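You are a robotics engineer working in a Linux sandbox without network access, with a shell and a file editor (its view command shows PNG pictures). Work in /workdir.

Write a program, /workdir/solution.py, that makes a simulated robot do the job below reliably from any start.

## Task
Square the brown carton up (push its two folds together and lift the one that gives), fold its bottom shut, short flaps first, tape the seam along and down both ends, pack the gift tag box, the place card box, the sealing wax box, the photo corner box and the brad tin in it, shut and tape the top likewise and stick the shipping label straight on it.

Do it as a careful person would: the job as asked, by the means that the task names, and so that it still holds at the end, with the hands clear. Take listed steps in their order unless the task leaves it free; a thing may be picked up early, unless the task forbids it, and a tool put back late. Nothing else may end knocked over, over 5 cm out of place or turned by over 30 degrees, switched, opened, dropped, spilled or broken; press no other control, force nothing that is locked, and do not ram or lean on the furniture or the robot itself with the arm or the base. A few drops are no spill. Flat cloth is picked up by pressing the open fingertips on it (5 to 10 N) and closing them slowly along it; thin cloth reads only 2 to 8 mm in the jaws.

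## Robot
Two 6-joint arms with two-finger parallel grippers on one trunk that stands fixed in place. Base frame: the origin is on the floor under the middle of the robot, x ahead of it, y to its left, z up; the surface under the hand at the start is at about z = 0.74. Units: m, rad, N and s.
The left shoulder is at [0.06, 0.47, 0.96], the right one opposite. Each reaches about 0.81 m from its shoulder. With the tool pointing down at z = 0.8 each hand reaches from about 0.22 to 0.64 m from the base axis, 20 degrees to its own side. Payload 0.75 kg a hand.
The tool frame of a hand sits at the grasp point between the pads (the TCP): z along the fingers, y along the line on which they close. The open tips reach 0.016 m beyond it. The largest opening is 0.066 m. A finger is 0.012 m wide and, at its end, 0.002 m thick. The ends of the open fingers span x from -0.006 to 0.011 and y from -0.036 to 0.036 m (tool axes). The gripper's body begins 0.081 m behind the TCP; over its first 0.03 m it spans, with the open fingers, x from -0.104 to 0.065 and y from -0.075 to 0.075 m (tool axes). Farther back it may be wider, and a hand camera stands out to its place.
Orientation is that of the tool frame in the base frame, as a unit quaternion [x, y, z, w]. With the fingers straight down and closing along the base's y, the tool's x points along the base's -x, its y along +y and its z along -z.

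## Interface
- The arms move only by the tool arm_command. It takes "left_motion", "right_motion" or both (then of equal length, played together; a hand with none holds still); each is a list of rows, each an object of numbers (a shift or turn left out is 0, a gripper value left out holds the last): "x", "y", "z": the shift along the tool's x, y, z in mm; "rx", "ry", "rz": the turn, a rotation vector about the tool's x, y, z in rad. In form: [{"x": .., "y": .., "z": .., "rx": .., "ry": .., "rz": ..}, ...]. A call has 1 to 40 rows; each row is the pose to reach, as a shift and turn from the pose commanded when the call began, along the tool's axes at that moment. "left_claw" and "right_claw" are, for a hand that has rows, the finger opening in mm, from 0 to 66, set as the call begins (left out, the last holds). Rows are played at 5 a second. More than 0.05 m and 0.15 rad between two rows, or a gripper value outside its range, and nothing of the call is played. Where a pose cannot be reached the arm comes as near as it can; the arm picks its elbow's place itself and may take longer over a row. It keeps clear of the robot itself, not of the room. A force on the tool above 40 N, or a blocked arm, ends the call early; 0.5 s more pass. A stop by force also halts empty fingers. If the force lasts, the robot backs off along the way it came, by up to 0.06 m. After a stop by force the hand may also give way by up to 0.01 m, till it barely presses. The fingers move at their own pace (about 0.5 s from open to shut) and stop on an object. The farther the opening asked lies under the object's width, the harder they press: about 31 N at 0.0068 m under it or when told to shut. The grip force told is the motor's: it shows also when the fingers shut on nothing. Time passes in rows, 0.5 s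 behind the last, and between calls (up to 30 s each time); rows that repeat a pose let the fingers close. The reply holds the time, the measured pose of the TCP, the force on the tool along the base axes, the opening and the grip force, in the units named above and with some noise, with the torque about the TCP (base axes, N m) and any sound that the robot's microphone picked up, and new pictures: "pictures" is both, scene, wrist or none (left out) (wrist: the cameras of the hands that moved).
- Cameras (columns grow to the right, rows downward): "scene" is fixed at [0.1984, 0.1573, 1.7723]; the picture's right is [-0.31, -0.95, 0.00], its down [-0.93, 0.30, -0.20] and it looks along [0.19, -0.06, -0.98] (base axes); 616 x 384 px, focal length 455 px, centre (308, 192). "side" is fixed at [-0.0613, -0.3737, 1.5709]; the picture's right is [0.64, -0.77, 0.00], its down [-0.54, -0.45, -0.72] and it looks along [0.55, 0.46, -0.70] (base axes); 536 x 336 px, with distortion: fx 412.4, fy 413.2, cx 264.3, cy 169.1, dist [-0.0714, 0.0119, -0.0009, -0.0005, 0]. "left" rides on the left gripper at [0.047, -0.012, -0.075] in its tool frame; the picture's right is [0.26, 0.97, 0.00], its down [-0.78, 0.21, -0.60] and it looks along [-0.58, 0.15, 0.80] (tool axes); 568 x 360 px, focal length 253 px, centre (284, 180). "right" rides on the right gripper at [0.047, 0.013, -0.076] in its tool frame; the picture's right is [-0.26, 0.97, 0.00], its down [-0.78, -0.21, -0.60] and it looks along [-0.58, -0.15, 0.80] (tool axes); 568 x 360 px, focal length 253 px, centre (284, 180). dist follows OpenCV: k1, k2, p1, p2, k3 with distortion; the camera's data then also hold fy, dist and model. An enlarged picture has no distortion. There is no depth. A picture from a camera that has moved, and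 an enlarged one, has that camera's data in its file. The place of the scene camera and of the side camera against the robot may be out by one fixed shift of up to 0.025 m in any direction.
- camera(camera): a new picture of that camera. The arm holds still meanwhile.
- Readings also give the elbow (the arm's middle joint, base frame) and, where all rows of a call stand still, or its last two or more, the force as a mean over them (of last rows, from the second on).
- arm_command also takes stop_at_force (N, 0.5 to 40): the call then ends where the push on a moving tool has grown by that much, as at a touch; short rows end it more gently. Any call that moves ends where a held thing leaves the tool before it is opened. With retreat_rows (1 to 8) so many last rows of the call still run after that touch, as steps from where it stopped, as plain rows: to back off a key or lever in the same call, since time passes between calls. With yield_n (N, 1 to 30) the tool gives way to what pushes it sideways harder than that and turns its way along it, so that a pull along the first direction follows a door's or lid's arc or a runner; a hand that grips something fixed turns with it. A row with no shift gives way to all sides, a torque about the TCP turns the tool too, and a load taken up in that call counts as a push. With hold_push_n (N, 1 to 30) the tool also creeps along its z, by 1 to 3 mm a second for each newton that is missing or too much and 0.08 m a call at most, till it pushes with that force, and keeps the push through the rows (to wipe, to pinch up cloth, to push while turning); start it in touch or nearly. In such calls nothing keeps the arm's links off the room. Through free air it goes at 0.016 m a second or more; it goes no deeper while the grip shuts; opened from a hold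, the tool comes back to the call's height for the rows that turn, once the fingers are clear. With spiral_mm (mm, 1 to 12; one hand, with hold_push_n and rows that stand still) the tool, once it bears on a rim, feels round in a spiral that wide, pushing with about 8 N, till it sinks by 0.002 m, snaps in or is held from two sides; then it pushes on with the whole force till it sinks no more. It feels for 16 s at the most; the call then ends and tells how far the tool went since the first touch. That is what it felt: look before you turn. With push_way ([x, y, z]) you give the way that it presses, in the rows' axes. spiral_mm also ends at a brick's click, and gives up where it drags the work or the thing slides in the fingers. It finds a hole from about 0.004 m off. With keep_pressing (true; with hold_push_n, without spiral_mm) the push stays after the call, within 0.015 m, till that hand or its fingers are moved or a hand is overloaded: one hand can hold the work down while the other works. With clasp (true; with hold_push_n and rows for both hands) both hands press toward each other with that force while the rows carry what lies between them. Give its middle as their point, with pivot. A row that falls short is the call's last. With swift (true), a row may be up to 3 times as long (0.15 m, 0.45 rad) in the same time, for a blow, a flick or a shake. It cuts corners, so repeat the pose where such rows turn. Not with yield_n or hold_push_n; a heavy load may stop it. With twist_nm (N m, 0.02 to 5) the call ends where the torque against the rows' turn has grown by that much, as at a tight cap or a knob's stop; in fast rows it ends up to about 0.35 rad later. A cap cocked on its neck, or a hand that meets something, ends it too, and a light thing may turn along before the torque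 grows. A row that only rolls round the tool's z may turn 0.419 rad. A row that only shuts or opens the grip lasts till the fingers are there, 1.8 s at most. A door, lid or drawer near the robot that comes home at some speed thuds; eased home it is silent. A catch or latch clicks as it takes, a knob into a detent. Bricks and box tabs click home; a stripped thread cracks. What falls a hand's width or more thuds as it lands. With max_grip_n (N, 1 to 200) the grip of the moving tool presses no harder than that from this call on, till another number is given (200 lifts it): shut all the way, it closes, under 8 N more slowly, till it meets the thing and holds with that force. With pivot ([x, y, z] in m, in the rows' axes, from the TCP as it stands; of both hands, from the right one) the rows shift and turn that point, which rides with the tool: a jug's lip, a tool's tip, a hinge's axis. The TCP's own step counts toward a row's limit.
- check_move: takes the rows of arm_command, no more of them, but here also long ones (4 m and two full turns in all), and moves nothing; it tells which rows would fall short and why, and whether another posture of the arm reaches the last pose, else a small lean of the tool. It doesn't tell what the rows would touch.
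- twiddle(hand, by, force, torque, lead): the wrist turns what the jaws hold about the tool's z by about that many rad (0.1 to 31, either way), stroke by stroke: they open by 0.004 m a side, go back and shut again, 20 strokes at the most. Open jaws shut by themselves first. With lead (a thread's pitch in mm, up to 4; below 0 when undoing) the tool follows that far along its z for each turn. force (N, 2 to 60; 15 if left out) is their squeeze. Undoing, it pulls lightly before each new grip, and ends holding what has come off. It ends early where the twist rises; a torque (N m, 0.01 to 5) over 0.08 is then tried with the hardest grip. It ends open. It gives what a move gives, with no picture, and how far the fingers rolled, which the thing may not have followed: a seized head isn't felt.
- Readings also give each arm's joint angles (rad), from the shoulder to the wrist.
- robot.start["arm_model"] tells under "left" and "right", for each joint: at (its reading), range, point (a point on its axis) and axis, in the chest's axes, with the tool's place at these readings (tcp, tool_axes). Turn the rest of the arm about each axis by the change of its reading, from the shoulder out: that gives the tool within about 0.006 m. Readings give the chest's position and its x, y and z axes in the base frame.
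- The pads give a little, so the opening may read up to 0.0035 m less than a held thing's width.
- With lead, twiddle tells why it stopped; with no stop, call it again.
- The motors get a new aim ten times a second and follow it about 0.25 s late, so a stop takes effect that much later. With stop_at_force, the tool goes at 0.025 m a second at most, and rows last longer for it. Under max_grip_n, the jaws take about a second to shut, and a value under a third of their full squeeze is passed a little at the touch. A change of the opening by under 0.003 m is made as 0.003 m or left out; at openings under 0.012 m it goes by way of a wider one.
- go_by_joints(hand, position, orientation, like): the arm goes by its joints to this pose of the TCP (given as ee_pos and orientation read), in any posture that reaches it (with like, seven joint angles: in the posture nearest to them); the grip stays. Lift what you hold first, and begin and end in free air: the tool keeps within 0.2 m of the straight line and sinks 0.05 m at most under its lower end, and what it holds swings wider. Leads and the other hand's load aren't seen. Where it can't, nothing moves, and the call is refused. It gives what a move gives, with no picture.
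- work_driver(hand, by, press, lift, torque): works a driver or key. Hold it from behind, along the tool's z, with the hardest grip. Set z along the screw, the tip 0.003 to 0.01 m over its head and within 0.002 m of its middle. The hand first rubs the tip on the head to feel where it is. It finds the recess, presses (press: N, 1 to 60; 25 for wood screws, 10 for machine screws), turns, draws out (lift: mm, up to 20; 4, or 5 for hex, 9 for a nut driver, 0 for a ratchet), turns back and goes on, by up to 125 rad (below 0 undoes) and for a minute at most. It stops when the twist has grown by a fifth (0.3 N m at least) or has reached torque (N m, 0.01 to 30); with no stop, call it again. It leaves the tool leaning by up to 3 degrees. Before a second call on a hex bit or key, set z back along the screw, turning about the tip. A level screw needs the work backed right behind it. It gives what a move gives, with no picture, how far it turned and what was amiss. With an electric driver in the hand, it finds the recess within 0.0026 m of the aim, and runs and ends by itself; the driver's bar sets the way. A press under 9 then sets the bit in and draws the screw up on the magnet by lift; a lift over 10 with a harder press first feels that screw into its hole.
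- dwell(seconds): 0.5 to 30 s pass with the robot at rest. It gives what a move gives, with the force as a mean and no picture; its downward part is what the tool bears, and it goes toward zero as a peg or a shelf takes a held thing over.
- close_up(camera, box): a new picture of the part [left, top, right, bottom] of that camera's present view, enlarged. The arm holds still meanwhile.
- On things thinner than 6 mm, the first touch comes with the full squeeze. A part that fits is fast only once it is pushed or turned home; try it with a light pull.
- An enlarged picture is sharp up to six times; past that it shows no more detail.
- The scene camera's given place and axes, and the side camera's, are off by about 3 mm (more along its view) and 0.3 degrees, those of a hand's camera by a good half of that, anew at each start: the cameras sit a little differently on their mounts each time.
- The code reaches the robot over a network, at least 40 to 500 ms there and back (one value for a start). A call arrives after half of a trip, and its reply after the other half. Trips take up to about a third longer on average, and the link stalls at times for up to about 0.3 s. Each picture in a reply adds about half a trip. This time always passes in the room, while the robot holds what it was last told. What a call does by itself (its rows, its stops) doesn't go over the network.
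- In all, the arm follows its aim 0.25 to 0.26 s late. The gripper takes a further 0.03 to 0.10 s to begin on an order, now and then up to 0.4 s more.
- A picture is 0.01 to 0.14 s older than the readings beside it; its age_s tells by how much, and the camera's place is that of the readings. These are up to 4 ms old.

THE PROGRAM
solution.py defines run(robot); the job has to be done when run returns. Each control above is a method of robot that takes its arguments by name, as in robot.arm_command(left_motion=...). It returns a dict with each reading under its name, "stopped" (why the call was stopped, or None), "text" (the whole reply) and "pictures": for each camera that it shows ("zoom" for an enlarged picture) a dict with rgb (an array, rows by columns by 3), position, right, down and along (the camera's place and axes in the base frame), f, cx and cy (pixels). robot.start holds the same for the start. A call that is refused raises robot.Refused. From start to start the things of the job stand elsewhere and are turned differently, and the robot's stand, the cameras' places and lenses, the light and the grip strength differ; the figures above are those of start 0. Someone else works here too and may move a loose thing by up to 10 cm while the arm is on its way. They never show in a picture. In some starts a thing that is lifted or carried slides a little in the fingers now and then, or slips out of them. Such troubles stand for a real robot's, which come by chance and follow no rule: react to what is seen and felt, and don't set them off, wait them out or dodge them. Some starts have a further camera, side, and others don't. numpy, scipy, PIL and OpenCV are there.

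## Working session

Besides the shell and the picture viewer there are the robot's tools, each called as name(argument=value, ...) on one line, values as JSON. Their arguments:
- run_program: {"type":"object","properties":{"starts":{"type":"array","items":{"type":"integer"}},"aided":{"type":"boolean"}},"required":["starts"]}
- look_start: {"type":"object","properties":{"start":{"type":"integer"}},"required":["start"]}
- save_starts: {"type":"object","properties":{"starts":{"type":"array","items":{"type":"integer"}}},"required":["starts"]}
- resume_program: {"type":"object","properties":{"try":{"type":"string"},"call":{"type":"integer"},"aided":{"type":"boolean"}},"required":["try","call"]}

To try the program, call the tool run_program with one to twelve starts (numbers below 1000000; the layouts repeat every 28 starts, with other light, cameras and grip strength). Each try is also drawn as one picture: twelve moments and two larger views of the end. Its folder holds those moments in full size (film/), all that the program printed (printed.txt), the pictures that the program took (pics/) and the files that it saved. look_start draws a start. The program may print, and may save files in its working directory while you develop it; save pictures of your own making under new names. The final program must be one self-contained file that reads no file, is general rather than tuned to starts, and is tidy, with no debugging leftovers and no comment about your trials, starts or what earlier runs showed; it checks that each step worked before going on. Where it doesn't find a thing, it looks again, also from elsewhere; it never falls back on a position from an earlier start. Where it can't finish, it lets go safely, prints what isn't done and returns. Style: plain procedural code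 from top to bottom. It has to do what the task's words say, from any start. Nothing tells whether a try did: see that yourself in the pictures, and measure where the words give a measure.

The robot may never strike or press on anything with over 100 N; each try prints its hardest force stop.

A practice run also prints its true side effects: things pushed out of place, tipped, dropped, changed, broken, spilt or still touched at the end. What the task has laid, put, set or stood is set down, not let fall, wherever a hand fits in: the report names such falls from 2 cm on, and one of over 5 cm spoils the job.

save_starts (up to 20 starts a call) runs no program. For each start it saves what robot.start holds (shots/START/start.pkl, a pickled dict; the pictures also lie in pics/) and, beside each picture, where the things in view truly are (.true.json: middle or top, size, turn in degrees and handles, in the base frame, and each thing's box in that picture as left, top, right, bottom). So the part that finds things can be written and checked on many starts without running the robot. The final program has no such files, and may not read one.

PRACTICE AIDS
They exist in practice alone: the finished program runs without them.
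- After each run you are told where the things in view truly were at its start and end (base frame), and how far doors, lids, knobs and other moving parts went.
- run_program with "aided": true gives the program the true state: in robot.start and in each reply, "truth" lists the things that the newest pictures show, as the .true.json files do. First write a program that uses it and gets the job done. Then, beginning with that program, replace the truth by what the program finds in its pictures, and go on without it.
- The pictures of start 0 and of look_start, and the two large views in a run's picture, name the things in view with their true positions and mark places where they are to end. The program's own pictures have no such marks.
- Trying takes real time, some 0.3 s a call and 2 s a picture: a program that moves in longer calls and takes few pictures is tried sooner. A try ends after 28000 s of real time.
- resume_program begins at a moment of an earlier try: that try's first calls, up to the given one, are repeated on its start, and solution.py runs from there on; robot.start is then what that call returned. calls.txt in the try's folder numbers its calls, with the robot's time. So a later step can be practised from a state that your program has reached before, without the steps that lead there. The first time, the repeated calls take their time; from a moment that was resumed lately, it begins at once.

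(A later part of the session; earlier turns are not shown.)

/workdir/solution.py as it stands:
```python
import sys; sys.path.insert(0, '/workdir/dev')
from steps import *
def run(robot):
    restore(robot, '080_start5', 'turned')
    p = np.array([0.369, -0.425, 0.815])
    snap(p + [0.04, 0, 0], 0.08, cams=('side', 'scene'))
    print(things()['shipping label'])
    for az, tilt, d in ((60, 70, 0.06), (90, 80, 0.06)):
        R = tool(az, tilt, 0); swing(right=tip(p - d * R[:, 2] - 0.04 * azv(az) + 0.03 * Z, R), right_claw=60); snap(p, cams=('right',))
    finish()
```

```bash
cd /workdir && cat dev/lib.py
```

```text
import sys; sys.path.insert(0, '/workdir/dev')
from lib0 import *
import lib0
D2R = np.pi / 180
SAG = np.array([0, 1.2, 0.25, 0, 0, 0]) * D2R
FRIC = np.array([0.25, 0.95, 0.6, 0.4, 0.4, 0.3]) * D2R
KNOWN = {5: ([0.9,-0.2,0.4,-2.1,1.0,-2.6], [-0.4,0.3,-0.3,0.8,2.7,1.1]), 13: ([0.6,0.2,-0.4,-2,-0.3,-2.1], [-0.1,0.2,-0.7,0.9,0.2,3.4])}
def setup(robot, st=5):
    S['robot'] = robot; note(robot.start)
    S['dq'] = {'right': np.radians(KNOWN[st][0]), 'left': np.radians(KNOWN[st][1])}
    S['cmd'] = {h: read(h) for h in SIDE}
    S['q'] = {h: joints(h) + S['dq'][h] for h in SIDE}
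    S['play'] = {h: np.zeros(6) for h in SIDE}; S['bias'] = {h: np.zeros(6) for h in SIDE}
    S['pics'] = {c: dict(p) for c, p in robot.start['pictures'].items()}
    S['log'] = []; S['n'] = 0
def mark(name):
    note(S['robot'].dwell(seconds=0.5))
    pickle.dump({k: v for k, v in S.items() if k != 'robot'}, open(f'mark_{name}.pkl', 'wb'))
    print('MARK', name, 'clock', S['r']['clock'])
def restore(robot, run, name):
    S.update(pickle.load(open(f'/workdir/runs/{run}/mark_{name}.pkl', 'rb'))); S['robot'] = robot; S['log'] = []
    print('restored', S['r']['clock'], robot.start.get('clock')); note(robot.start)
def true(h): return fk(h, joints(h) + S['dq'][h])
def aim(h): return fk(h, S['q'][h])
def solve(h, T, near):
    best = None
    for flip in (False, True):
        q = ik(h, T, flip)
        if q is None: raise ValueError(f'out of reach {h} {T[:3,3]} {T[:3,2]}')
        for j in (3, 5): q[j] = near[j] + (q[j] - near[j] + np.pi) % (2 * np.pi) - np.pi
        if best is None or np.abs(q - near).sum() < np.abs(best - near).sum(): best = q
    return best
def command_for(h, q):
    S['play'][h] = np.clip(S['play'][h] + (q - S['q'][h]) / (0.25 * D2R), -1, 1); S['q'][h] = q
    g = 0.3058 * np.cos(1.3748 - q[1])
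    sag = np.array([-0.07, 0.8 + 3.0 * g, 0.45, 0.1, 0.05, -0.25]) * D2R
    fric = np.array([0.16, 0.94 + 1.55 * g, 0.48, 0.25, 0.3, 0.22]) * D2R
    return fk(h, q - S['dq'][h] - sag + fric * S['play'][h] + S['bias'][h])
def play(qs, hold=0, **opts):
    qs = {h: list(v) + [v[-1]] * hold for h, v in qs.items()}
    total = len(next(iter(qs.values())))
    for h, v in qs.items():
        m = min(margin(q - S['dq'][h]) for q in v)
        if m < -0.02: raise ValueError(f'LIMIT {h} {m} {min(v, key=margin)}')
    rows = {h: [S['cmd'][h]] for h in qs}
    for i in range(total):
        new = {h: command_for(h, v[i]) for h, v in qs.items()}
        Ds = [inv(rows[h][-1]) @ new[h] for h in qs]
        k = int(max(max(np.linalg.norm(D[:3, 3]) / 0.048, np.linalg.norm(rotvec(D[:3, :3])) / 0.145) for D in Ds)) + 1
        for h in qs: last = rows[h][-1]; rows[h] += [between(last, new[h], (j + 1) / k) for j in range(k)]
    for a in range(1, len(rows[h]), 40):
        Ts = {h: v[a:a + 40] for h, v in rows.items()}
        r = note(S['robot'].arm_command(**{h + '_motion': [row(S['cmd'][h], T) for T in v] for h, v in Ts.items()}, **opts))
        for h in Ts: S['cmd'][h] = Ts[h][-1]
        extra = [l for l in r['text'].split('\n') if not l.startswith(('stops so far', 'stopped in', 'clock', 'left_', 'right_', 'chest', 'left joints', 'right joints'))]
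        if extra: print('TEXT', r['clock'], extra)
        if r['stopped']:
            print('STOPPED', r['stopped'])
            for h in Ts: S['q'][h] = joints(h) + S['dq'][h]; S['play'][h] *= 0; S['cmd'][h] = command_for(h, S['q'][h])
            break
    return r
def go(left=None, right=None, step=0.03, turn=0.10, **opts):
    ways = {h: ([w] if isinstance(w, np.ndarray) else list(w)) for h, w in (('left', left), ('right', right)) if w is not None}
    n = max(len(w) for w in ways.values())
    ways = {h: [aim(h)] + w + [w[-1]] * (n - len(w)) for h, w in ways.items()}
    qs = {h: [S['q'][h]] for h in ways}
    for i in range(n):
        k = 1
        for w in ways.values():
            D = inv(w[i]) @ w[i + 1]
            k = max(k, int(np.ceil(max(np.linalg.norm(D[:3, 3]) / step, np.linalg.norm(rotvec(D[:3, :3])) / turn) - 1e-6)))
        for h, w in ways.items():
            for j in range(k): qs[h].append(solve(h, between(w[i], w[i + 1], (j + 1) / k), qs[h][-1]))
    for h, v in qs.items():
        d = np.abs(np.diff(v, axis=0)).max()
        if d > 0.4: print('JOINT JUMP', h, d)
    return play({h: v[1:] for h, v in qs.items()}, **opts)
def best_q(h, T):
    c = [q for q in (ik(h, T, False), ik(h, T, True)) if q is not None]
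    if not c: raise ValueError(f'out of reach {h} {T[:3,3]} {T[:3,2]}')
    return min(c, key=lambda q: abs(q[3]) + 100 * (margin(q) < 0))
def swing(left=None, right=None, step=0.03, turn=0.10, **opts):
    ends = {h: (best_q(h, T) if T.ndim == 2 else T) for h, T in (('left', left), ('right', right)) if T is not None}
    n = 1
    while True:
        qs = {h: [S['q'][h] + (q - S['q'][h]) * i / n for i in range(n + 1)] for h, q in ends.items()}
        Ds = [inv(fk(h, a)) @ fk(h, b) for h, v in qs.items() for a, b in zip(v, v[1:])]
        k = max(max(np.linalg.norm(D[:3, 3]) / step, np.linalg.norm(rotvec(D[:3, :3])) / turn) for D in Ds)
        k = max(k, max(np.abs(v[1] - v[0]).max() for v in qs.values()) / 0.2)
        if k <= 1: break
        n = max(n + 1, int(n * k))
    return play({h: v[1:] for h, v in qs.items()}, **opts)
def hop(h, T):
    q = best_q(h, T) if T.ndim == 2 else T
    C = command_for(h, q)
    r = note(S['robot'].go_by_joints(hand=h, position=[float(v) for v in C[:3, 3]], orientation=[float(v) for v in Rot.from_matrix(C[:3, :3]).as_quat()], like=[float(v) for v in np.insert(q, 2, 0)]))
    S['cmd'][h] = C
    if r['stopped']: print('STOPPED', r['stopped'])
def settle(*hands, n=2, tol=0.0015):
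    for _ in range(n):
        bad = [h for h in hands if np.linalg.norm((true(h) - aim(h))[:3, 3]) > tol]
        if not bad: return
        for h in bad:
            e = S['q'][h] - joints(h) - S['dq'][h]; big = np.abs(e) > 0.1 * D2R
            same = big & (e * S['play'][h] > 0)
            S['bias'][h] = S['bias'][h] + np.where(big, e, 0)
            S['play'][h] = np.where(big, np.sign(e), S['play'][h])
        play({h: [S['q'][h]] for h in bad})
def claw(hold=2, **w):
    opts = {k: w.pop(k) for k in ('max_grip_n',) if k in w}
    return play({h: [S['q'][h]] for h in w}, hold=hold, **{h + '_claw': v for h, v in w.items()}, **opts)
def rep(tag, *hands):
    for h in hands or SIDE:
        T = true(h)
        print(tag, h[0], np.round(T[:3, 3], 3), 'err', np.round((T - aim(h))[:3, 3] * 1000, 1), np.round(np.degrees(rotvec(T[:3, :3] @ aim(h)[:3, :3].T)), 1), 'F', force(h), 'w', S['r'][h + '_width'], 't', S['r']['clock'])
def tool(az, tilt, roll=0):
    "tool leaning by tilt from straight down toward azimuth az; roll 0: closing level, camera on the low side"
    return rot(Z, az * D2R) @ rot(Y, -tilt * D2R) @ DOWN @ rot(Z, roll * D2R)
def tip(p, R, ahead=0.016): return pose(np.asarray(p, float) - R[:, 2] * ahead, R)
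def snap(p, half=0.16, cams=('side',), tag=''):
    for c in cams:
        z = zoom_at(c, p, half, S['pics'][c]) if c in ('side', 'scene') else shot(c)
        from PIL import Image
        S['n'] += 1; Image.fromarray(z['rgb']).save(f"s{S['n']:03d}_{tag}{c}.png")
    return z
def things(): return {t['name']: t for t in S['r'].get('truth') or []}
def hinges(tag=''):
    d = things(); o = {}
    for n, t in d.items():
        if 'now' in t: o[''.join(w[0] for w in n.split()[2:4]).upper() if 'flap' in n else n.split()[2] + 'W'] = t['now']
        if n == 'brown carton': o['c'] = (t['centre'], t['yaw'], t['tilt'])
    print('HINGES', tag, o)
def finish(): pickle.dump(S['log'], open('moves.pkl', 'wb'))
PARK = {'left': pose([0.25, 0.6, 1.1], DOWN), 'right': pose([0.25, -0.55, 1.1], DOWN)}
def brick(x, y, z, step=0.015):
    g = np.stack(np.meshgrid(*[np.linspace(a, b, max(2, int(np.ceil((b - a) / step)) + 1)) for a, b in (x, y, z)]), -1).reshape(-1, 3)
    return g[(np.isin(g[:, 0], x) | np.isin(g[:, 1], y) | np.isin(g[:, 2], z))]
def hull(h, w=0.0):
    pts = [brick((-0.022, 0.022), (-0.075, 0.075), (-0.1, -0.072)), brick((0.036, 0.062), (-0.012 * SIDE[h] - 0.018, -0.012 * SIDE[h] + 0.018), (-0.09, -0.066)),
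           brick((-0.122, -0.065), (-0.022, 0.022), (-0.135, -0.1)), brick((-0.07, 0.036), (-0.03, 0.03), (-0.15, -0.1)), brick((-0.035, 0.035), (-0.035, 0.035), (-0.23, -0.15))]
    for z in (0.0, -0.015, -0.03, -0.046, -0.06):
        t = min(1, (0.016 - z) / 0.062)
        pts.append([[x, s * (w / 2 + y), z] for x in (-0.004 - 0.023 * t, 0.008 + 0.019 * t) for y in (0, 0.002 + 0.023 * t) for s in (-1, 1)])
    return np.vstack(pts)
def body(h, T, w=0.0): return hull(h, w) @ T[:3, :3].T + T[:3, 3]
def clasp_pose(h, c, a, v, phi, gap, off=(0, 0)):
    "c tube centre, a long axis (to the left), v bottom->top axis; phi lean toward v; gap: distance off the wall"
    s = SIDE[h]; u = np.cross(v, a); p = phi * D2R
    R = frame(-s * a * np.cos(p) + v * np.sin(p), v * np.cos(p) + s * a * np.sin(p))
    corner = np.array([0.002 - 0.006 * np.clip(phi / 8, -1, 1), 0, 0.015])
    return pose(c + s * (0.1135 + gap) * a + off[0] * u + off[1] * v - R @ corner, R)
def flaps(tag='', end='bottom'):
    d = things(); c = d.get('brown carton', {})
    print(tag, {n.split()[2][0].upper(): t['now'] for n, t in d.items() if n.endswith(end + ' flap')}, 'wall', [t['now'] for n, t in d.items() if n.endswith(('left wall', 'right wall'))][:1], c.get('centre'), c.get('yaw'), c.get('tilt'), S['r']['clock'])
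def azv(a): return np.array([np.cos(a * D2R), np.sin(a * D2R), 0])
def shift(T, d): return pose(T[:3, 3] + np.asarray(d, float), T[:3, :3])
def pair(f, args, **k):
    w = [f(*a) if isinstance(a, tuple) else f(a) for a in args]
    return go(**{h: [v[h] for v in w] for h in w[0]}, **k)
def carton():
    d = things(); t = d['brown carton']; n = azv(t['yaw'] + 90)
    return np.array(t['centre']) + 0.0765 * n, t['yaw'] + 180
ROLLER = np.array([-0.194, -0.033, -0.010])
def gun_pose(p, th, lean):
    "tool pose with the roller's centre at p, travelling toward azimuth th, the handle leaning forward by lean"
    R = frame(azv(th - 90), Z * np.cos(lean * D2R) + azv(th) * np.sin(lean * D2R))
    return pose(np.asarray(p) - R @ S.get('roller', ROLLER), R)
def gunrep(tag):
    t = things().get('blue tape gun'); T = true('right')
    if t: print(tag, 'gun centre in tool', np.round(T[:3, :3].T @ (np.array(t['centre']) - T[:3, 3]) * 1000, 1), 'handle', np.round(T[:3, :3].T @ (np.array(t['handles'][0]) - T[:3, 3]) * 1000, 1), 'F', force('right'), 'w', S['r']['right_width'], S['r']['right_grip_force'])
    for n, t in things().items():
        if 'tape' in n and n != 'blue tape gun': print(n, {k: v for k, v in t.items() if k not in ('name', 'box')})
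def gun_in_hand():
    t = things()['blue tape gun']; T = inv(true('right'))
    c, h = [T[:3, :3] @ np.array(p) + T[:3, 3] for p in (t['centre'], t['handles'][0])]
    u = unit((h - c) * [1, 0, 1]); R = np.c_[u, Y, np.cross(u, Y)]
    S['gun'] = pose(h - 0.235 * u - 0.033 * Y, R)
    return np.round(S['gun'][:3, 3] * 1000), round(np.degrees(np.arctan2(-u[2], u[0])), 1), np.round((c - h)[1] * 1000, 1)
def gun_pose(p, th, lean):
    return pose(p, frame(azv(th - 90), Z * np.cos(lean * D2R) + azv(th) * np.sin(lean * D2R))) @ inv(S['gun'])
def gun_in_hand():
    t = things()['blue tape gun']; T = inv(true('right'))
    c, h = [T[:3, :3] @ np.array(p) + T[:3, 3] for p in (t['centre'], t['handles'][0])]
    v = unit(h - c); psi = np.arcsin(v[1]) + np.arctan2(17, 94); pitch = np.arctan2(-v[2], v[0])
    if S.get('flip'): psi = -np.arcsin(v[1]) + np.arctan2(17, 94); pitch = np.arctan2(-v[2], -v[0])
    R = (rot(Z, np.pi) if S.get('flip') else np.eye(3)) @ rot(Y, pitch) @ rot(Z, psi)
    S['gun'] = pose(h - R @ [0.235, 0.033, 0], R)
    return np.round(S['gun'][:3, 3] * 1000), round(float(np.degrees(pitch)), 1), round(float(np.degrees(psi)), 1)
STIFF = np.array([140, 160, 300, 30, 150, 20.])
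def jac(h, q, p):
    f = lambda v: fk(h, v) @ np.r_[p, 1]
    return np.array([(f(q + 1e-5 * e) - f(q))[:3] / 1e-5 for e in np.eye(6)]).T
def command_for(h, q):
    S['play'][h] = np.clip(S['play'][h] + (q - S['q'][h]) / (0.25 * D2R), -1, 1); S['q'][h] = q
    g = 0.3058 * np.cos(1.3748 - q[1])
    sag = np.array([-0.07, 0.8 + 3.0 * g, 0.45, 0.1, 0.05, -0.25]) * D2R
    fric = np.array([0.16, 0.94 + 1.55 * g, 0.48, 0.25, 0.3, 0.22]) * D2R
    extra = sum((jac(h, q, p).T @ F / STIFF for (hh, _), (p, F) in S.setdefault('push', {}).items() if hh == h), np.zeros(6))
    return fk(h, q - S['dq'][h] - sag + fric * S['play'][h] + S['bias'][h] + extra)
def push(h, F, p=(0, 0, 0.016), key=0): S.setdefault('push', {})[h, key] = (np.array(p, float), np.array(F, float))
def sync(*hands):
    for h in hands or SIDE: S['bias'][h] = np.zeros(6); hop(h, S['q'][h])
def gun_grip(delta=20, u=0.176, t=0.026):
    d = delta * D2R
    return inv(tip([u, 0.033, t], frame([-np.sin(d), 0, np.cos(d)], [-1, 0, 0])))
def roller(): return S['gun'][:3, 3]
def gunlook(tag, c, th, cam=None, half=0.12, update=False, cams=('side',)):
    snap(c if cam is None else cam, half, cams); old = S['gun']; g = gun_in_hand(); W = true('right') @ S['gun']; a = azv(th); n = azv(th - 90)
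    print(tag, 'grip', g[1:], 'roller', np.round([(W[:3, 3] - c) @ v * 1000 for v in (a, n, Z)]), 'lean', round(np.degrees(np.arctan2(W[:3, 0] @ a, W[2, 0]))), 'skew', np.round(np.degrees([W[:3, 2] @ a, W[2, 2]])), 'w', round(S['r']['right_width']*1000,1), S['r']['right_grip_force'], carton()[0][:2], carton()[1])
    if not update: S['gun'] = old
_play = play
def play(qs, hold=0, **opts):
    for k in range(3):
        r = _play(qs, hold, **opts)
        for h in qs: S['log'].append((h, joints(h), force(h), np.array(S['r'][h + '_ft_torque']), S['play'][h].copy(), S['q'][h].copy()))
        if not r['stopped'] or 'stop_at_force' in opts: break
        h0 = next(iter(qs)); i = int(np.argmin([sum(np.abs(v[i] - S['q'][h]).sum() for h, v in qs.items()) for i in range(len(qs[h0]))]))
        for h in qs: hop(h, qs[h][i])
        qs = {h: v[i:] for h, v in qs.items()}
    return r
def links(h,q):
    m=-SIDE[h]; A=rot(Z,m*q[0]); sh=np.array([0.06,0.47*SIDE[h],0.96]); e=sh+A@rot(Y,q[1]-1.3748)@X*0.3058
    B=A@rot(Y,q[1]+q[2]-np.pi/2); w=e+B@X*0.3; C=B@rot(X,m*q[3]); D=C@rot(Y,q[4]); R=D@rot(X,m*q[5])@R0
    return np.array([sh,sh,e,w,w,w]),np.array([m*Z,A@Y,A@Y,m*B@X,C@Y,m*D@X]),pose(w+R[:,2]*0.1998,R)
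def torq(P,A,p,F): return np.einsum('ij,ij->i',np.cross(p-P,F),A)
def loads(h,q):
    P,A,T=links(h,q)
    G=(torq(P,A,P[0]+0.7*(P[2]-P[0]),-7.8*Z)*[1,1,0,0,0,0]+torq(P,A,(P[2]+P[3])/2,-10.9*Z)*[1,1,1,0,0,0]+torq(P,A,(T@[-0.013,0,-0.115,1])[:3],-11*Z))
    L=sum((torq(P,A,(T@np.r_[p,1])[:3],-F) for (hh,_),(p,F) in S.setdefault('push',{}).items() if hh==h),np.zeros(6))
    return G,L
STIFF=np.array([110,106,150,30,60,20.])
PRIOR=np.array([[0.05,0,0.15,0],[0.2,0.1,0.5,0.068],[0.15,0.025,0.4,0.016],[0,0.2,0.2,0],[0,0.2,0.22,0],[0,0,0.25,0]])
SPREAD=np.array([[0.1,0,0.05,0],[0.2,0.06,0.1,0.015],[0.2,0.04,0.1,0.01],[0.15,0.2,0.08,0],[0.15,0.2,0.08,0],[0.2,0,0.1,0]])
def terms(h,q,way):
    G,L=loads(h,q)
    return np.c_[np.ones(6),G,-way,-way*np.abs(G+L)],L/STIFF
def command_for(h,q):
    S['play'][h]=np.clip(S['play'][h]+(q-S['q'][h])/(0.25*D2R),-1,1); S['q'][h]=q
    A,give=terms(h,q,S['play'][h])
    return fk(h,q-S['dq'][h]-(A*S.setdefault('lag',{k:PRIOR.copy() for k in SIDE})[h]).sum(1)*D2R-give+S['bias'][h])
def learn(h,before):
    q=joints(h); A,give=terms(h,S['q'][h],S['play'][h]); e=(q-solve(h,S['cmd'][h],q)-give)/D2R
    ok=(np.abs(q-before)>0.7*D2R)&(np.abs(S['play'][h])>0.99)&(np.abs(e-(A*S['lag'][h]).sum(1))<1.5)
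    if abs(q[4])<0.3: ok[[3,5]]=False
    seen=S.setdefault('seen',{k:[] for k in SIDE})[h]; seen.append((A*ok[:,None],e*ok))
    for j in range(6):
        w=0.97**np.arange(len(seen))[::-1]/0.25
        B=np.array([s[0][j] for s in seen]); y=np.array([s[1][j] for s in seen])-B@PRIOR[j]; B=B*SPREAD[j]*w[:,None]
        S['lag'][h][j]=PRIOR[j]+SPREAD[j]*np.linalg.solve(B.T@B+np.eye(4),B.T@(y*w))
def _play(qs, hold=0, **opts):
    qs = {h: list(v) + [v[-1]] * hold for h, v in qs.items()}
    total = len(next(iter(qs.values()))); before={h:joints(h) for h in qs}
    for h, v in qs.items():
        m = min(margin(q - S['dq'][h]) for q in v)
        if m < -0.02: raise ValueError(f'LIMIT {h} {m} {min(v, key=margin)}')
    rows = {h: [S['cmd'][h]] for h in qs}
    for i in range(total):
        new = {h: command_for(h, v[i]) for h, v in qs.items()}
        Ds = [inv(rows[h][-1]) @ new[h] for h in qs]
        k = int(max(max(np.linalg.norm(D[:3, 3]) / 0.048, np.linalg.norm(rotvec(D[:3, :3])) / 0.145) for D in Ds)) + 1
        for h in qs: last = rows[h][-1]; rows[h] += [between(last, new[h], (j + 1) / k) for j in range(k)]
    for a in range(1, len(rows[h]), 40):
        Ts = {h: v[a:a + 40] for h, v in rows.items()}
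        r = note(S['robot'].arm_command(**{h + '_motion': [row(S['cmd'][h], T) for T in v] for h, v in Ts.items()}, **opts))
        for h in Ts: S['cmd'][h] = Ts[h][-1]
        extra = [l[:150] for l in r['text'].split('\n') if not l.startswith(('stops so far', 'stopped in', 'clock', 'left_', 'right_', 'chest', 'left joints', 'right joints'))]
        if extra: print('TEXT', r['clock'], extra)
        if r['stopped'] or 'short by' in r['text']:
            print('STOPPED', (r['stopped'] or '')[:80]); r = dict(r, stopped=r['stopped'] or 'short')
            for h in Ts: S['q'][h] = joints(h) + S['dq'][h]; S['play'][h] *= 0; S['cmd'][h] = read(h)
            return r
    for h in qs:
        if not any(k == (h, 0) and np.any(F) for k, (p, F) in S['push'].items()): learn(h, before[h])
    return r
```

```bash
cd /workdir && cat dev/steps.py
```

```text
from lib import *
def reyaw(c, th, c1, th1):
    def H(c, th, back=0.0, up=0.0):
        R = tool(th + 180, 45, 0)
        return shift(tip(c - 0.075 * azv(th - 90) + 0.075 * azv(th) + 0.04 * Z, R), -back * R[:, 2] + up * Z)
    swing(left=H(c, th, 0.03, 0.07), left_claw=40); go(left=H(c, th), step=0.015); settle('left'); claw(left=0, hold=3); rep('pinch', 'left')
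    go(left=[H(c + (c1 - c) * t, th + (th1 - th) * t) for t in np.linspace(0, 1, 10)], step=0.01, turn=0.05); settle('left')
    claw(left=30); go(left=H(c1, th1, 0.03, 0.07), step=0.02)
def longflaps(c, th):
    n = azv(th - 90)
    def at(d, z, tilt=48): return {h: tip(c + s * n * d + Z * z, tool(th - 65 + 90 * (1 + s), tilt, 0)) for h, s in SIDE.items()}
    def both(b, r=0.058, t=0.004):
        b *= D2R
        return at(0.075 - r * np.sin(b) + t * np.cos(b), r * np.cos(b) + t * np.sin(b))
    swing(**at(0.12, 0.12), left_claw=0, right_claw=0)
    go(**at(0.10, 0.058)); pair(both, range(0, 96, 5), step=0.01)
    pair(both, range(90, 19, -10), step=0.02)
    go(**{h: shift(aim(h), Z * 0.05 + SIDE[h] * Y * 0.04) for h in SIDE})
def pickgun(g, th, delta=4):
    u = -azv(g['yaw']); R = frame(-Z, u)
    W = pose(np.array(g['handles'][0]) - R @ [0.235, 0.033, 0], R)
    S['gun'] = gun_grip(delta, 0.18, 0.026); S['flip'] = True; K = inv(S['gun']); G = W @ K; p = G[:3, 3]
    swing(right=shift(G, Z * 0.08), right_claw=50); go(right=G, step=0.015); settle('right')
    claw(right=0, hold=4)
    def raised(gam, yaw=0, up=0):
        Rg = rot(Z, yaw * D2R) @ R @ rot(Y, gam * D2R)
        T = pose([0, 0, 0], Rg) @ K
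        low = (Rg @ [-0.0125, 0, 0.029])[2]
        return pose(np.r_[p[:2], 0.739 + T[2, 3] - low + up], T[:3, :3])
    push('right', [0, 0, 3.0], [0, 0, 0], 'load')
    go(right=[raised(a) for a in range(0, 61, 5)], step=0.015)
    push('right', [0, 0, 4.2], S['gun'][:3, :3] @ [0.133, 0.045, 0] + S['gun'][:3, 3], 'load')
    go(right=[raised(60, -15, 0.07)] + [raised(60 + 30 * min(1, 1.5 * t), -15 + (th - 255 - g['yaw']) * t, 0.09) for t in np.linspace(0, 1, 12)]); snap(p + Z * 0.2, 0.25); print('turned', gun_in_hand(), S['q']['right'])

def hold(c, th, s, z): return tip(c + s * azv(th) + z * Z, tool(th + 180, 45, 0))
def taping_q(T): return ik('right', T, True)
def swap(to):
    q = ik('right', pose(np.array([0.06, -0.47, 1.21]) + 0.42 * azv(22) + 0.1998 * azv(48), frame(azv(48), -Z)))
    q[3:] = 1.57, 0.45, -1.57
    for s in (1, -1) if to < 0 else (-1, 1): swing(right=q * [1, 1, 1, 1, s, 1])
def putgun(g, th):
    R = frame(-Z, -azv(g['yaw'])); W = pose(np.array(g['handles'][0]) - R @ [0.235, 0.033, 0], R)
    K = inv(S['gun']); p = (W @ K)[:3, 3]
    def raised(gam, yaw=0, up=0):
        Rg = rot(Z, yaw * D2R) @ R @ rot(Y, gam * D2R)
        T = pose([0, 0, 0], Rg) @ K
        low = (Rg @ [-0.0125, 0, 0.029])[2]
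        return pose(np.r_[p[:2], 0.739 + T[2, 3] - low + up], T[:3, :3])
    way = [raised(60, -15, 0.07)] + [raised(60 + 30 * min(1, 1.5 * t), -15 + (th - 255 - g['yaw']) * t, 0.09) for t in np.linspace(0, 1, 12)]
    q = best_q('right', raised(0))
    for T in [raised(a) for a in range(0, 61, 5)] + way: q = solve('right', T, q)
    print('end q', q)
    swap(1); swing(right=q); go(right=way[::-1]); go(right=raised(60, 0, 0.003), step=0.015)
    push('right', [0, 0, 3.0], [0, 0, 0], 'load')
    go(right=[raised(a) for a in range(60, -1, -5)], step=0.015)
    push('right', [0, 0, 0], [0, 0, 0], 'load'); claw(right=50); go(right=shift(aim('right'), 0.09 * Z))
def twotip(c, th, c1, th1, z):
    def H(c, th, gap, up=0): return {h: tip(np.r_[c[:2], z + up] + s * (0.1135 + gap) * azv(th), tool(-90 * s + 0.4 * (th - 90), 45, 0)) for h, s in SIDE.items()}
    swing(**H(c, th, 0.03, 0.1), left_claw=0, right_claw=0); go(**H(c, th, 0.02)); go(**H(c, th, -0.006), step=0.006)
    pair(H, [(c + (c1 - c) * t, th + (th1 - th) * t, -0.006) for t in np.linspace(0, 1, 12)], step=0.01); go(**H(c1, th1, 0.025), step=0.01); go(**H(c1, th1, 0.04, 0.1))
def flip(P, th, P1, th1, top):
    def H(P, th, t, gap=-0.008): return {h: clasp_pose(h, P, azv(th), rot(azv(th), t * D2R) @ azv(th - 90), 10, gap) for h in SIDE}
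    swing(**H(P + 0.12 * Z, th, 0, 0.04), left_claw=46, right_claw=46); go(**H(P, th, 0, 0.02)); settle('left', 'right'); go(**H(P, th, 0), step=0.005)
    A, B = np.r_[P[:2], top], np.r_[P1[:2], top]
    pair(H, [(A, th, 0)] + [(A + (B - A) * t / 90, th + (th1 - th) * t / 90, t) for t in range(5, 91, 5)], step=0.015); snap(B, 0.22)
    go(**H(P1, th1, 90), step=0.008); go(**H(P1, th1, 90, 0.025), step=0.008); go(**H(P1 + 0.13 * Z, th1, 90, 0.05)); snap(B, 0.22)
def body_of(name): 
    t = things()[name]; return np.array(t['centre']), t['yaw'], t['size']
def packone(name, c, th, L, W, base, off, tilt, fall):
    p, yaw, size = body_of(name); az = (yaw + 90 + 90) % 180 - 90; h = size[2]; w = min(size[:2])
    a, n = azv(th), azv(th - 90); grip = h - 0.012
    A = tip(np.r_[p[:2], 0.745 + grip] + off * azv(az), tool(az, tilt, 0))
    swing(left=shift(A, 0.08 * Z), left_claw=min(66, w * 1000 + 16)); go(left=A, step=0.015); settle('left'); claw(left=0, hold=3)
    B = lambda l, z: tip(np.r_[c[:2], z] + l * a + (W + off) * n, tool(th - 90, tilt, 0))
    go(left=shift(A, (0.94 - 0.745) * Z)); go(left=B(0, 0.945 + grip)); z = base + fall + grip
    go(left=[B(0, z + 0.03), B(L, z + 0.025), B(L, z)], step=0.015); settle('left'); snap(np.r_[c[:2], 0.85], 0.15); rep(name, 'left')
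    claw(left=min(66, w * 1000 + 8)); go(left=[B(L, z + 0.02), B(0, z + 0.035), B(0, 0.96)], step=0.02)
```

```bash
cd /workdir && for r in 015 021 023 032 036; do echo "=== $r"; cat runs/${r}_start5/solution.py; done
```

```text
=== 015
import sys; sys.path.insert(0, '/workdir/dev')
from lib import *
def run(robot):
    restore(robot, '012_start5', 'down')
    c = [0.43, 0.05, 0.82]
    RL = tool(-90, 32, -90); RR = tool(90, 32, 90)
    go(right=tip([0.37, -0.185, 0.86], tool(90, 19, 0)), left=pose(aim('left')[:3,3]+[0,0,0.1], aim('left')[:3,:3]))
    swing(right=tip([0.37, -0.185, 0.86], RR), left=tip([0.37, 0.23, 0.86], RL))
    go(right=tip([0.37, -0.185, 0.77], RR), left=tip([0.40, 0.23, 0.77], RL))
    go(left=tip([0.40, 0.23, 0.745], RL), right=tip([0.385, -0.18, 0.746], RR), step=0.008); rep('a')
    go(right=tip([0.385, -0.15, 0.746], RR), step=0.008); rep('a'); snap(c, 0.2); hinges()
    go(left=tip([0.40, 0.228, 0.742], RL), right=tip([0.385, -0.158, 0.746], RR), step=0.008)
    mark('down')
    for zl, zr in ((0.741, 0.744), (0.741, 0.746), (0.742, 0.748)):
        cy = things().get('brown carton', {'centre': [0.43, 0.11]})['centre']; y0 = cy[1] - 0.09; x = cy[0] - 0.02
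        go(left=tip([x, 0.204 + y0, 0.75], RL), right=tip([x, -0.176 + y0, 0.765], RR), step=0.008)
        go(left=tip([x, 0.204 + y0, zl], RL), right=tip([x, -0.176 + y0, zr], RR), step=0.005)
        go(left=tip([x, 0.2 + y0, zl], RL), right=tip([x, -0.172 + y0, zr], RR), step=0.005); rep(f'touch {zr}'); snap(c, 0.2, ('right',))
        d = 0.017
        r = go(left=tip([x - 0.008, 0.2 + y0 - d, zl], RL), right=tip([x - 0.008, -0.172 + y0 + d, zr], RR), step=0.005); rep('push')
        r = go(right=tip([x - 0.008, -0.172 + y0 + d + 0.004, zr + 0.02], RR), step=0.003); rep('lift')
        snap(c, 0.2); hinges()
        if things()['brown carton left wall']['now'] > 3: break
        go(right=tip([x - 0.008, -0.172 + y0 + d, zr], RR), step=0.005)
        go(left=tip([x, 0.206 + y0, 0.742], RL), right=tip([x, -0.178 + y0, zr], RR), step=0.005); snap(c, 0.2)
    finish()
=== 021
import sys; sys.path.insert(0, '/workdir/dev')
from lib import *
def run(robot):
    restore(robot, '017_start5', '60')
    c = [0.43, 0.05, 0.82]
    RL = tool(-90, 32, -90); RR = tool(90, 32, 90)
    x = 0.415
    def yB(a): return np.interp(a, [60, 85], [0.0, -0.05])
    def C(a, dz=0.006): return np.array([x, yB(a) - 0.15 * np.cos(a * D2R), 0.7435 + 0.15 * np.sin(a * D2R) - dz])
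    def look(tag):
        snap(c, 0.2); d = things(); print(tag, d['brown carton']['centre'], d['brown carton']['yaw'], [t['now'] for n, t in d.items() if n.endswith('left wall') or n.endswith('right wall')][:1], np.round((true('right') - aim('right'))[:3, 3] * 1000), S['r']['clock']); return d
    aa = range(65, 96, 5)
    go(left=[tip([x - 0.01, yB(a) + 0.218, 0.742], RL) for a in aa], right=[tip(C(a), RR) for a in aa], step=0.01); look('95')
    go(left=[tip([x, 0.195, 0.76], RL), tip([x, 0.25, 0.85], RL), tip([x, 0.4, 0.9], RL)], step=0.02); d = look('left away')
    mark('95')
    a0 = 100
    for top in (120, 135, 150, 165):
        go(right=[tip(C(a, np.interp(a, [100, 130], [0.006, 0])), tool(90, np.interp(a, [100, 150], [32, 45]), 90)) for a in range(a0, top + 1, 5)], step=0.01); d = look(f'at {top}')
        a0 = top + 5
        if top < 150: continue
        go(right=[tip(C(a, 0), tool(90, np.interp(a, [100, 150], [32, 45]), 90)) for a in range(top, 95, -5)] + [tip(C(95, -0.03), RR)], step=0.01); d = look(f'rel {top}')
        break
    mark('sq')
    finish()
=== 023
import sys; sys.path.insert(0, '/workdir/dev')
from lib import *
def run(robot):
    restore(robot, '021_start5', 'sq')
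    c0 = np.array([0.445, 0.063, 0.8185]); cam = [0.43, 0.05, 0.86]
    def both(c, t, gap, up=0):
        return {h: clasp_pose(h, c + up * Z, Y, rot(Y, t * D2R) @ X, 35, gap, (0.035, 0)) for h in SIDE}
    go(right=pose([0.35, -0.2, 1.0], aim('right')[:3, :3]), left=pose([0.35, 0.35, 1.0], aim('left')[:3, :3]))
    swing(**both(c0, 0, 0.04, 0.12), left_claw=46, right_claw=46)
    go(**both(c0, 0, 0.015))
    go(**both(c0, 0, -0.007), step=0.005); mark('clasp')
    c1 = np.array([0.43, 0.02, 0.91]); c2 = np.array([0.43, 0.02, 0.74 + 0.124])
    w = [both(c0 + 0.04 * Z, 0, -0.007)] + [both(c0 + 0.04 * Z + (c1 - c0 - 0.04 * Z) * min(1, t / 30), t, -0.007) for t in range(15, 91, 15)]
    for v in w[:5]:
        go(**v, step=0.01); rep('t'); snap(cam, 0.2); print(things()['brown carton']['centre'], things()['brown carton']['tilt'])
    finish()
=== 032
import sys; sys.path.insert(0, '/workdir/dev')
from lib import *
def run(robot):
    restore(robot, '023_start5', 'clasp')
    c0 = np.array([0.453, 0.063, 0.8185]); cam = [0.43, 0.05, 0.88]
    def both(c, t, gap=-0.008, phi=10):
        return {h: clasp_pose(h, c - 0.007 * X * (gap < 0), Y, rot(Y, t * D2R) @ X, phi, gap, (0.035, 0)) for h in SIDE}
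    def look(t):
        snap(cam, 0.2); d = things()['brown carton']; print(t, d['centre'], d['tilt'], d['yaw'], *[np.round((true(h) - aim(h))[:3, 3] * 1000) for h in SIDE]); return d
    c1 = np.array([0.43, 0.02, 0.90]); c2 = np.array([0.42, 0.02, 0.74 + 0.124])
    go(**both(c0, 0, 0.012, 35), step=0.005); go(**both(c0, 0, 0.012)); go(**both(c0, 0), step=0.005)
    w = [both(c0 + 0.04 * Z, 0)] + [both(c0 + 0.04 * Z + (c1 - c0 - 0.04 * Z) * min(1, t / 30), t) for t in range(5, 91, 5)]
    go(**{h: [v[h] for v in w] for h in SIDE}, step=0.015); look('turned')
    go(**both(c2, 90), step=0.008); look('down'); hinges()
    go(**both(c2, 90, 0.03), step=0.008); go(**both(c2 + 0.1 * Z, 90, 0.1)); snap(cam, 0.25); hinges()
    mark('stand')
    finish()
=== 036
import sys; sys.path.insert(0, '/workdir/dev')
from lib import *
def run(robot):
    restore(robot, '032_start5', 'stand')
    c = np.array([0.424, 0.022, 0.911]); cam = [0.43, 0.02, 0.92]
    def ends(y, z, w=0.066, th=90, c=c):
        a = azv(th); n = azv(th - 90)
        return {h: tip(c + s * a * (y + w / 2) + 0.02 * n + Z * z, tool(th - 90, 10, 0)) for h, s in SIDE.items()}
    swing(**ends(0.16, 0.10), left_claw=66, right_claw=66)
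    go(**ends(0.135, 0.045)); snap(cam, 0.17); flaps('start')
    pair(ends, [(0.11 - 0.042 * np.sin(b * D2R) + 0.008 * np.cos(b * D2R), 0.042 * np.cos(b * D2R) + 0.004) for b in range(0, 131, 10)], step=0.008); snap(cam, 0.17); flaps('130')
    go(**ends(0.108 - 0.033, -0.025)); settle('left', 'right')
    claw(left=14, right=14); snap(cam, 0.17); flaps('14'); rep('')
    claw(left=8, right=8); snap(cam, 0.17); flaps('8'); rep('')
    claw(right=66); go(right=shift(aim('right'), Z * 0.12)); swing(right=pose([0.33, -0.3, 1.05], DOWN)); snap(cam, 0.17); flaps('rel')
    go(left=[ends(0.108 - 0.033, -0.024, th=t)['left'] for t in range(90, 136, 5)], step=0.01, turn=0.05); snap(cam, 0.2); flaps('yawed')
    claw(left=66); go(left=shift(aim('left'), Z * 0.12)); snap(cam, 0.2); flaps('rel')
    mark('yawed')
    c, th = carton(); c[2] = 0.913; n = azv(th - 90); print(c, th)
    def both(b, r=0.058, t=0.004, tilt=48):
        b *= D2R
        return {h: tip(c + s * n * (0.075 - r * np.sin(b) + t * np.cos(b)) + Z * (r * np.cos(b) + t * np.sin(b)), tool(th - 60 + 90 * (1 + s), tilt, 0)) for h, s in SIDE.items()}
    swing(**{h: shift(T, Z * 0.07) for h, T in both(0, t=0.035).items()}, left_claw=0, right_claw=0)
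    go(**both(0, t=0.035)); snap(cam, 0.2); flaps('start')
    pair(both, range(0, 46, 5), step=0.008); snap(cam, 0.2); flaps('45')
    pair(both, range(45, 91, 5), step=0.008); snap(cam, 0.2); flaps('90'); rep('')
    pair(both, range(90, 99, 4), step=0.008); snap(cam, 0.2); flaps('98'); rep('')
    pair(both, range(90, 19, -10), step=0.01); snap(cam, 0.2); flaps('rel')
    go(**{h: shift(aim(h), Z * 0.05 + SIDE[h] * Y * 0.04) for h in SIDE})
    swing(left=pose([0.35, 0.3, 1.05], DOWN), right=pose([0.33, -0.3, 1.0], DOWN))
    snap([0.45, -0.25, 0.77], 0.15)
    print(things().get('blue tape gun'))
    mark('long')
    finish()
```

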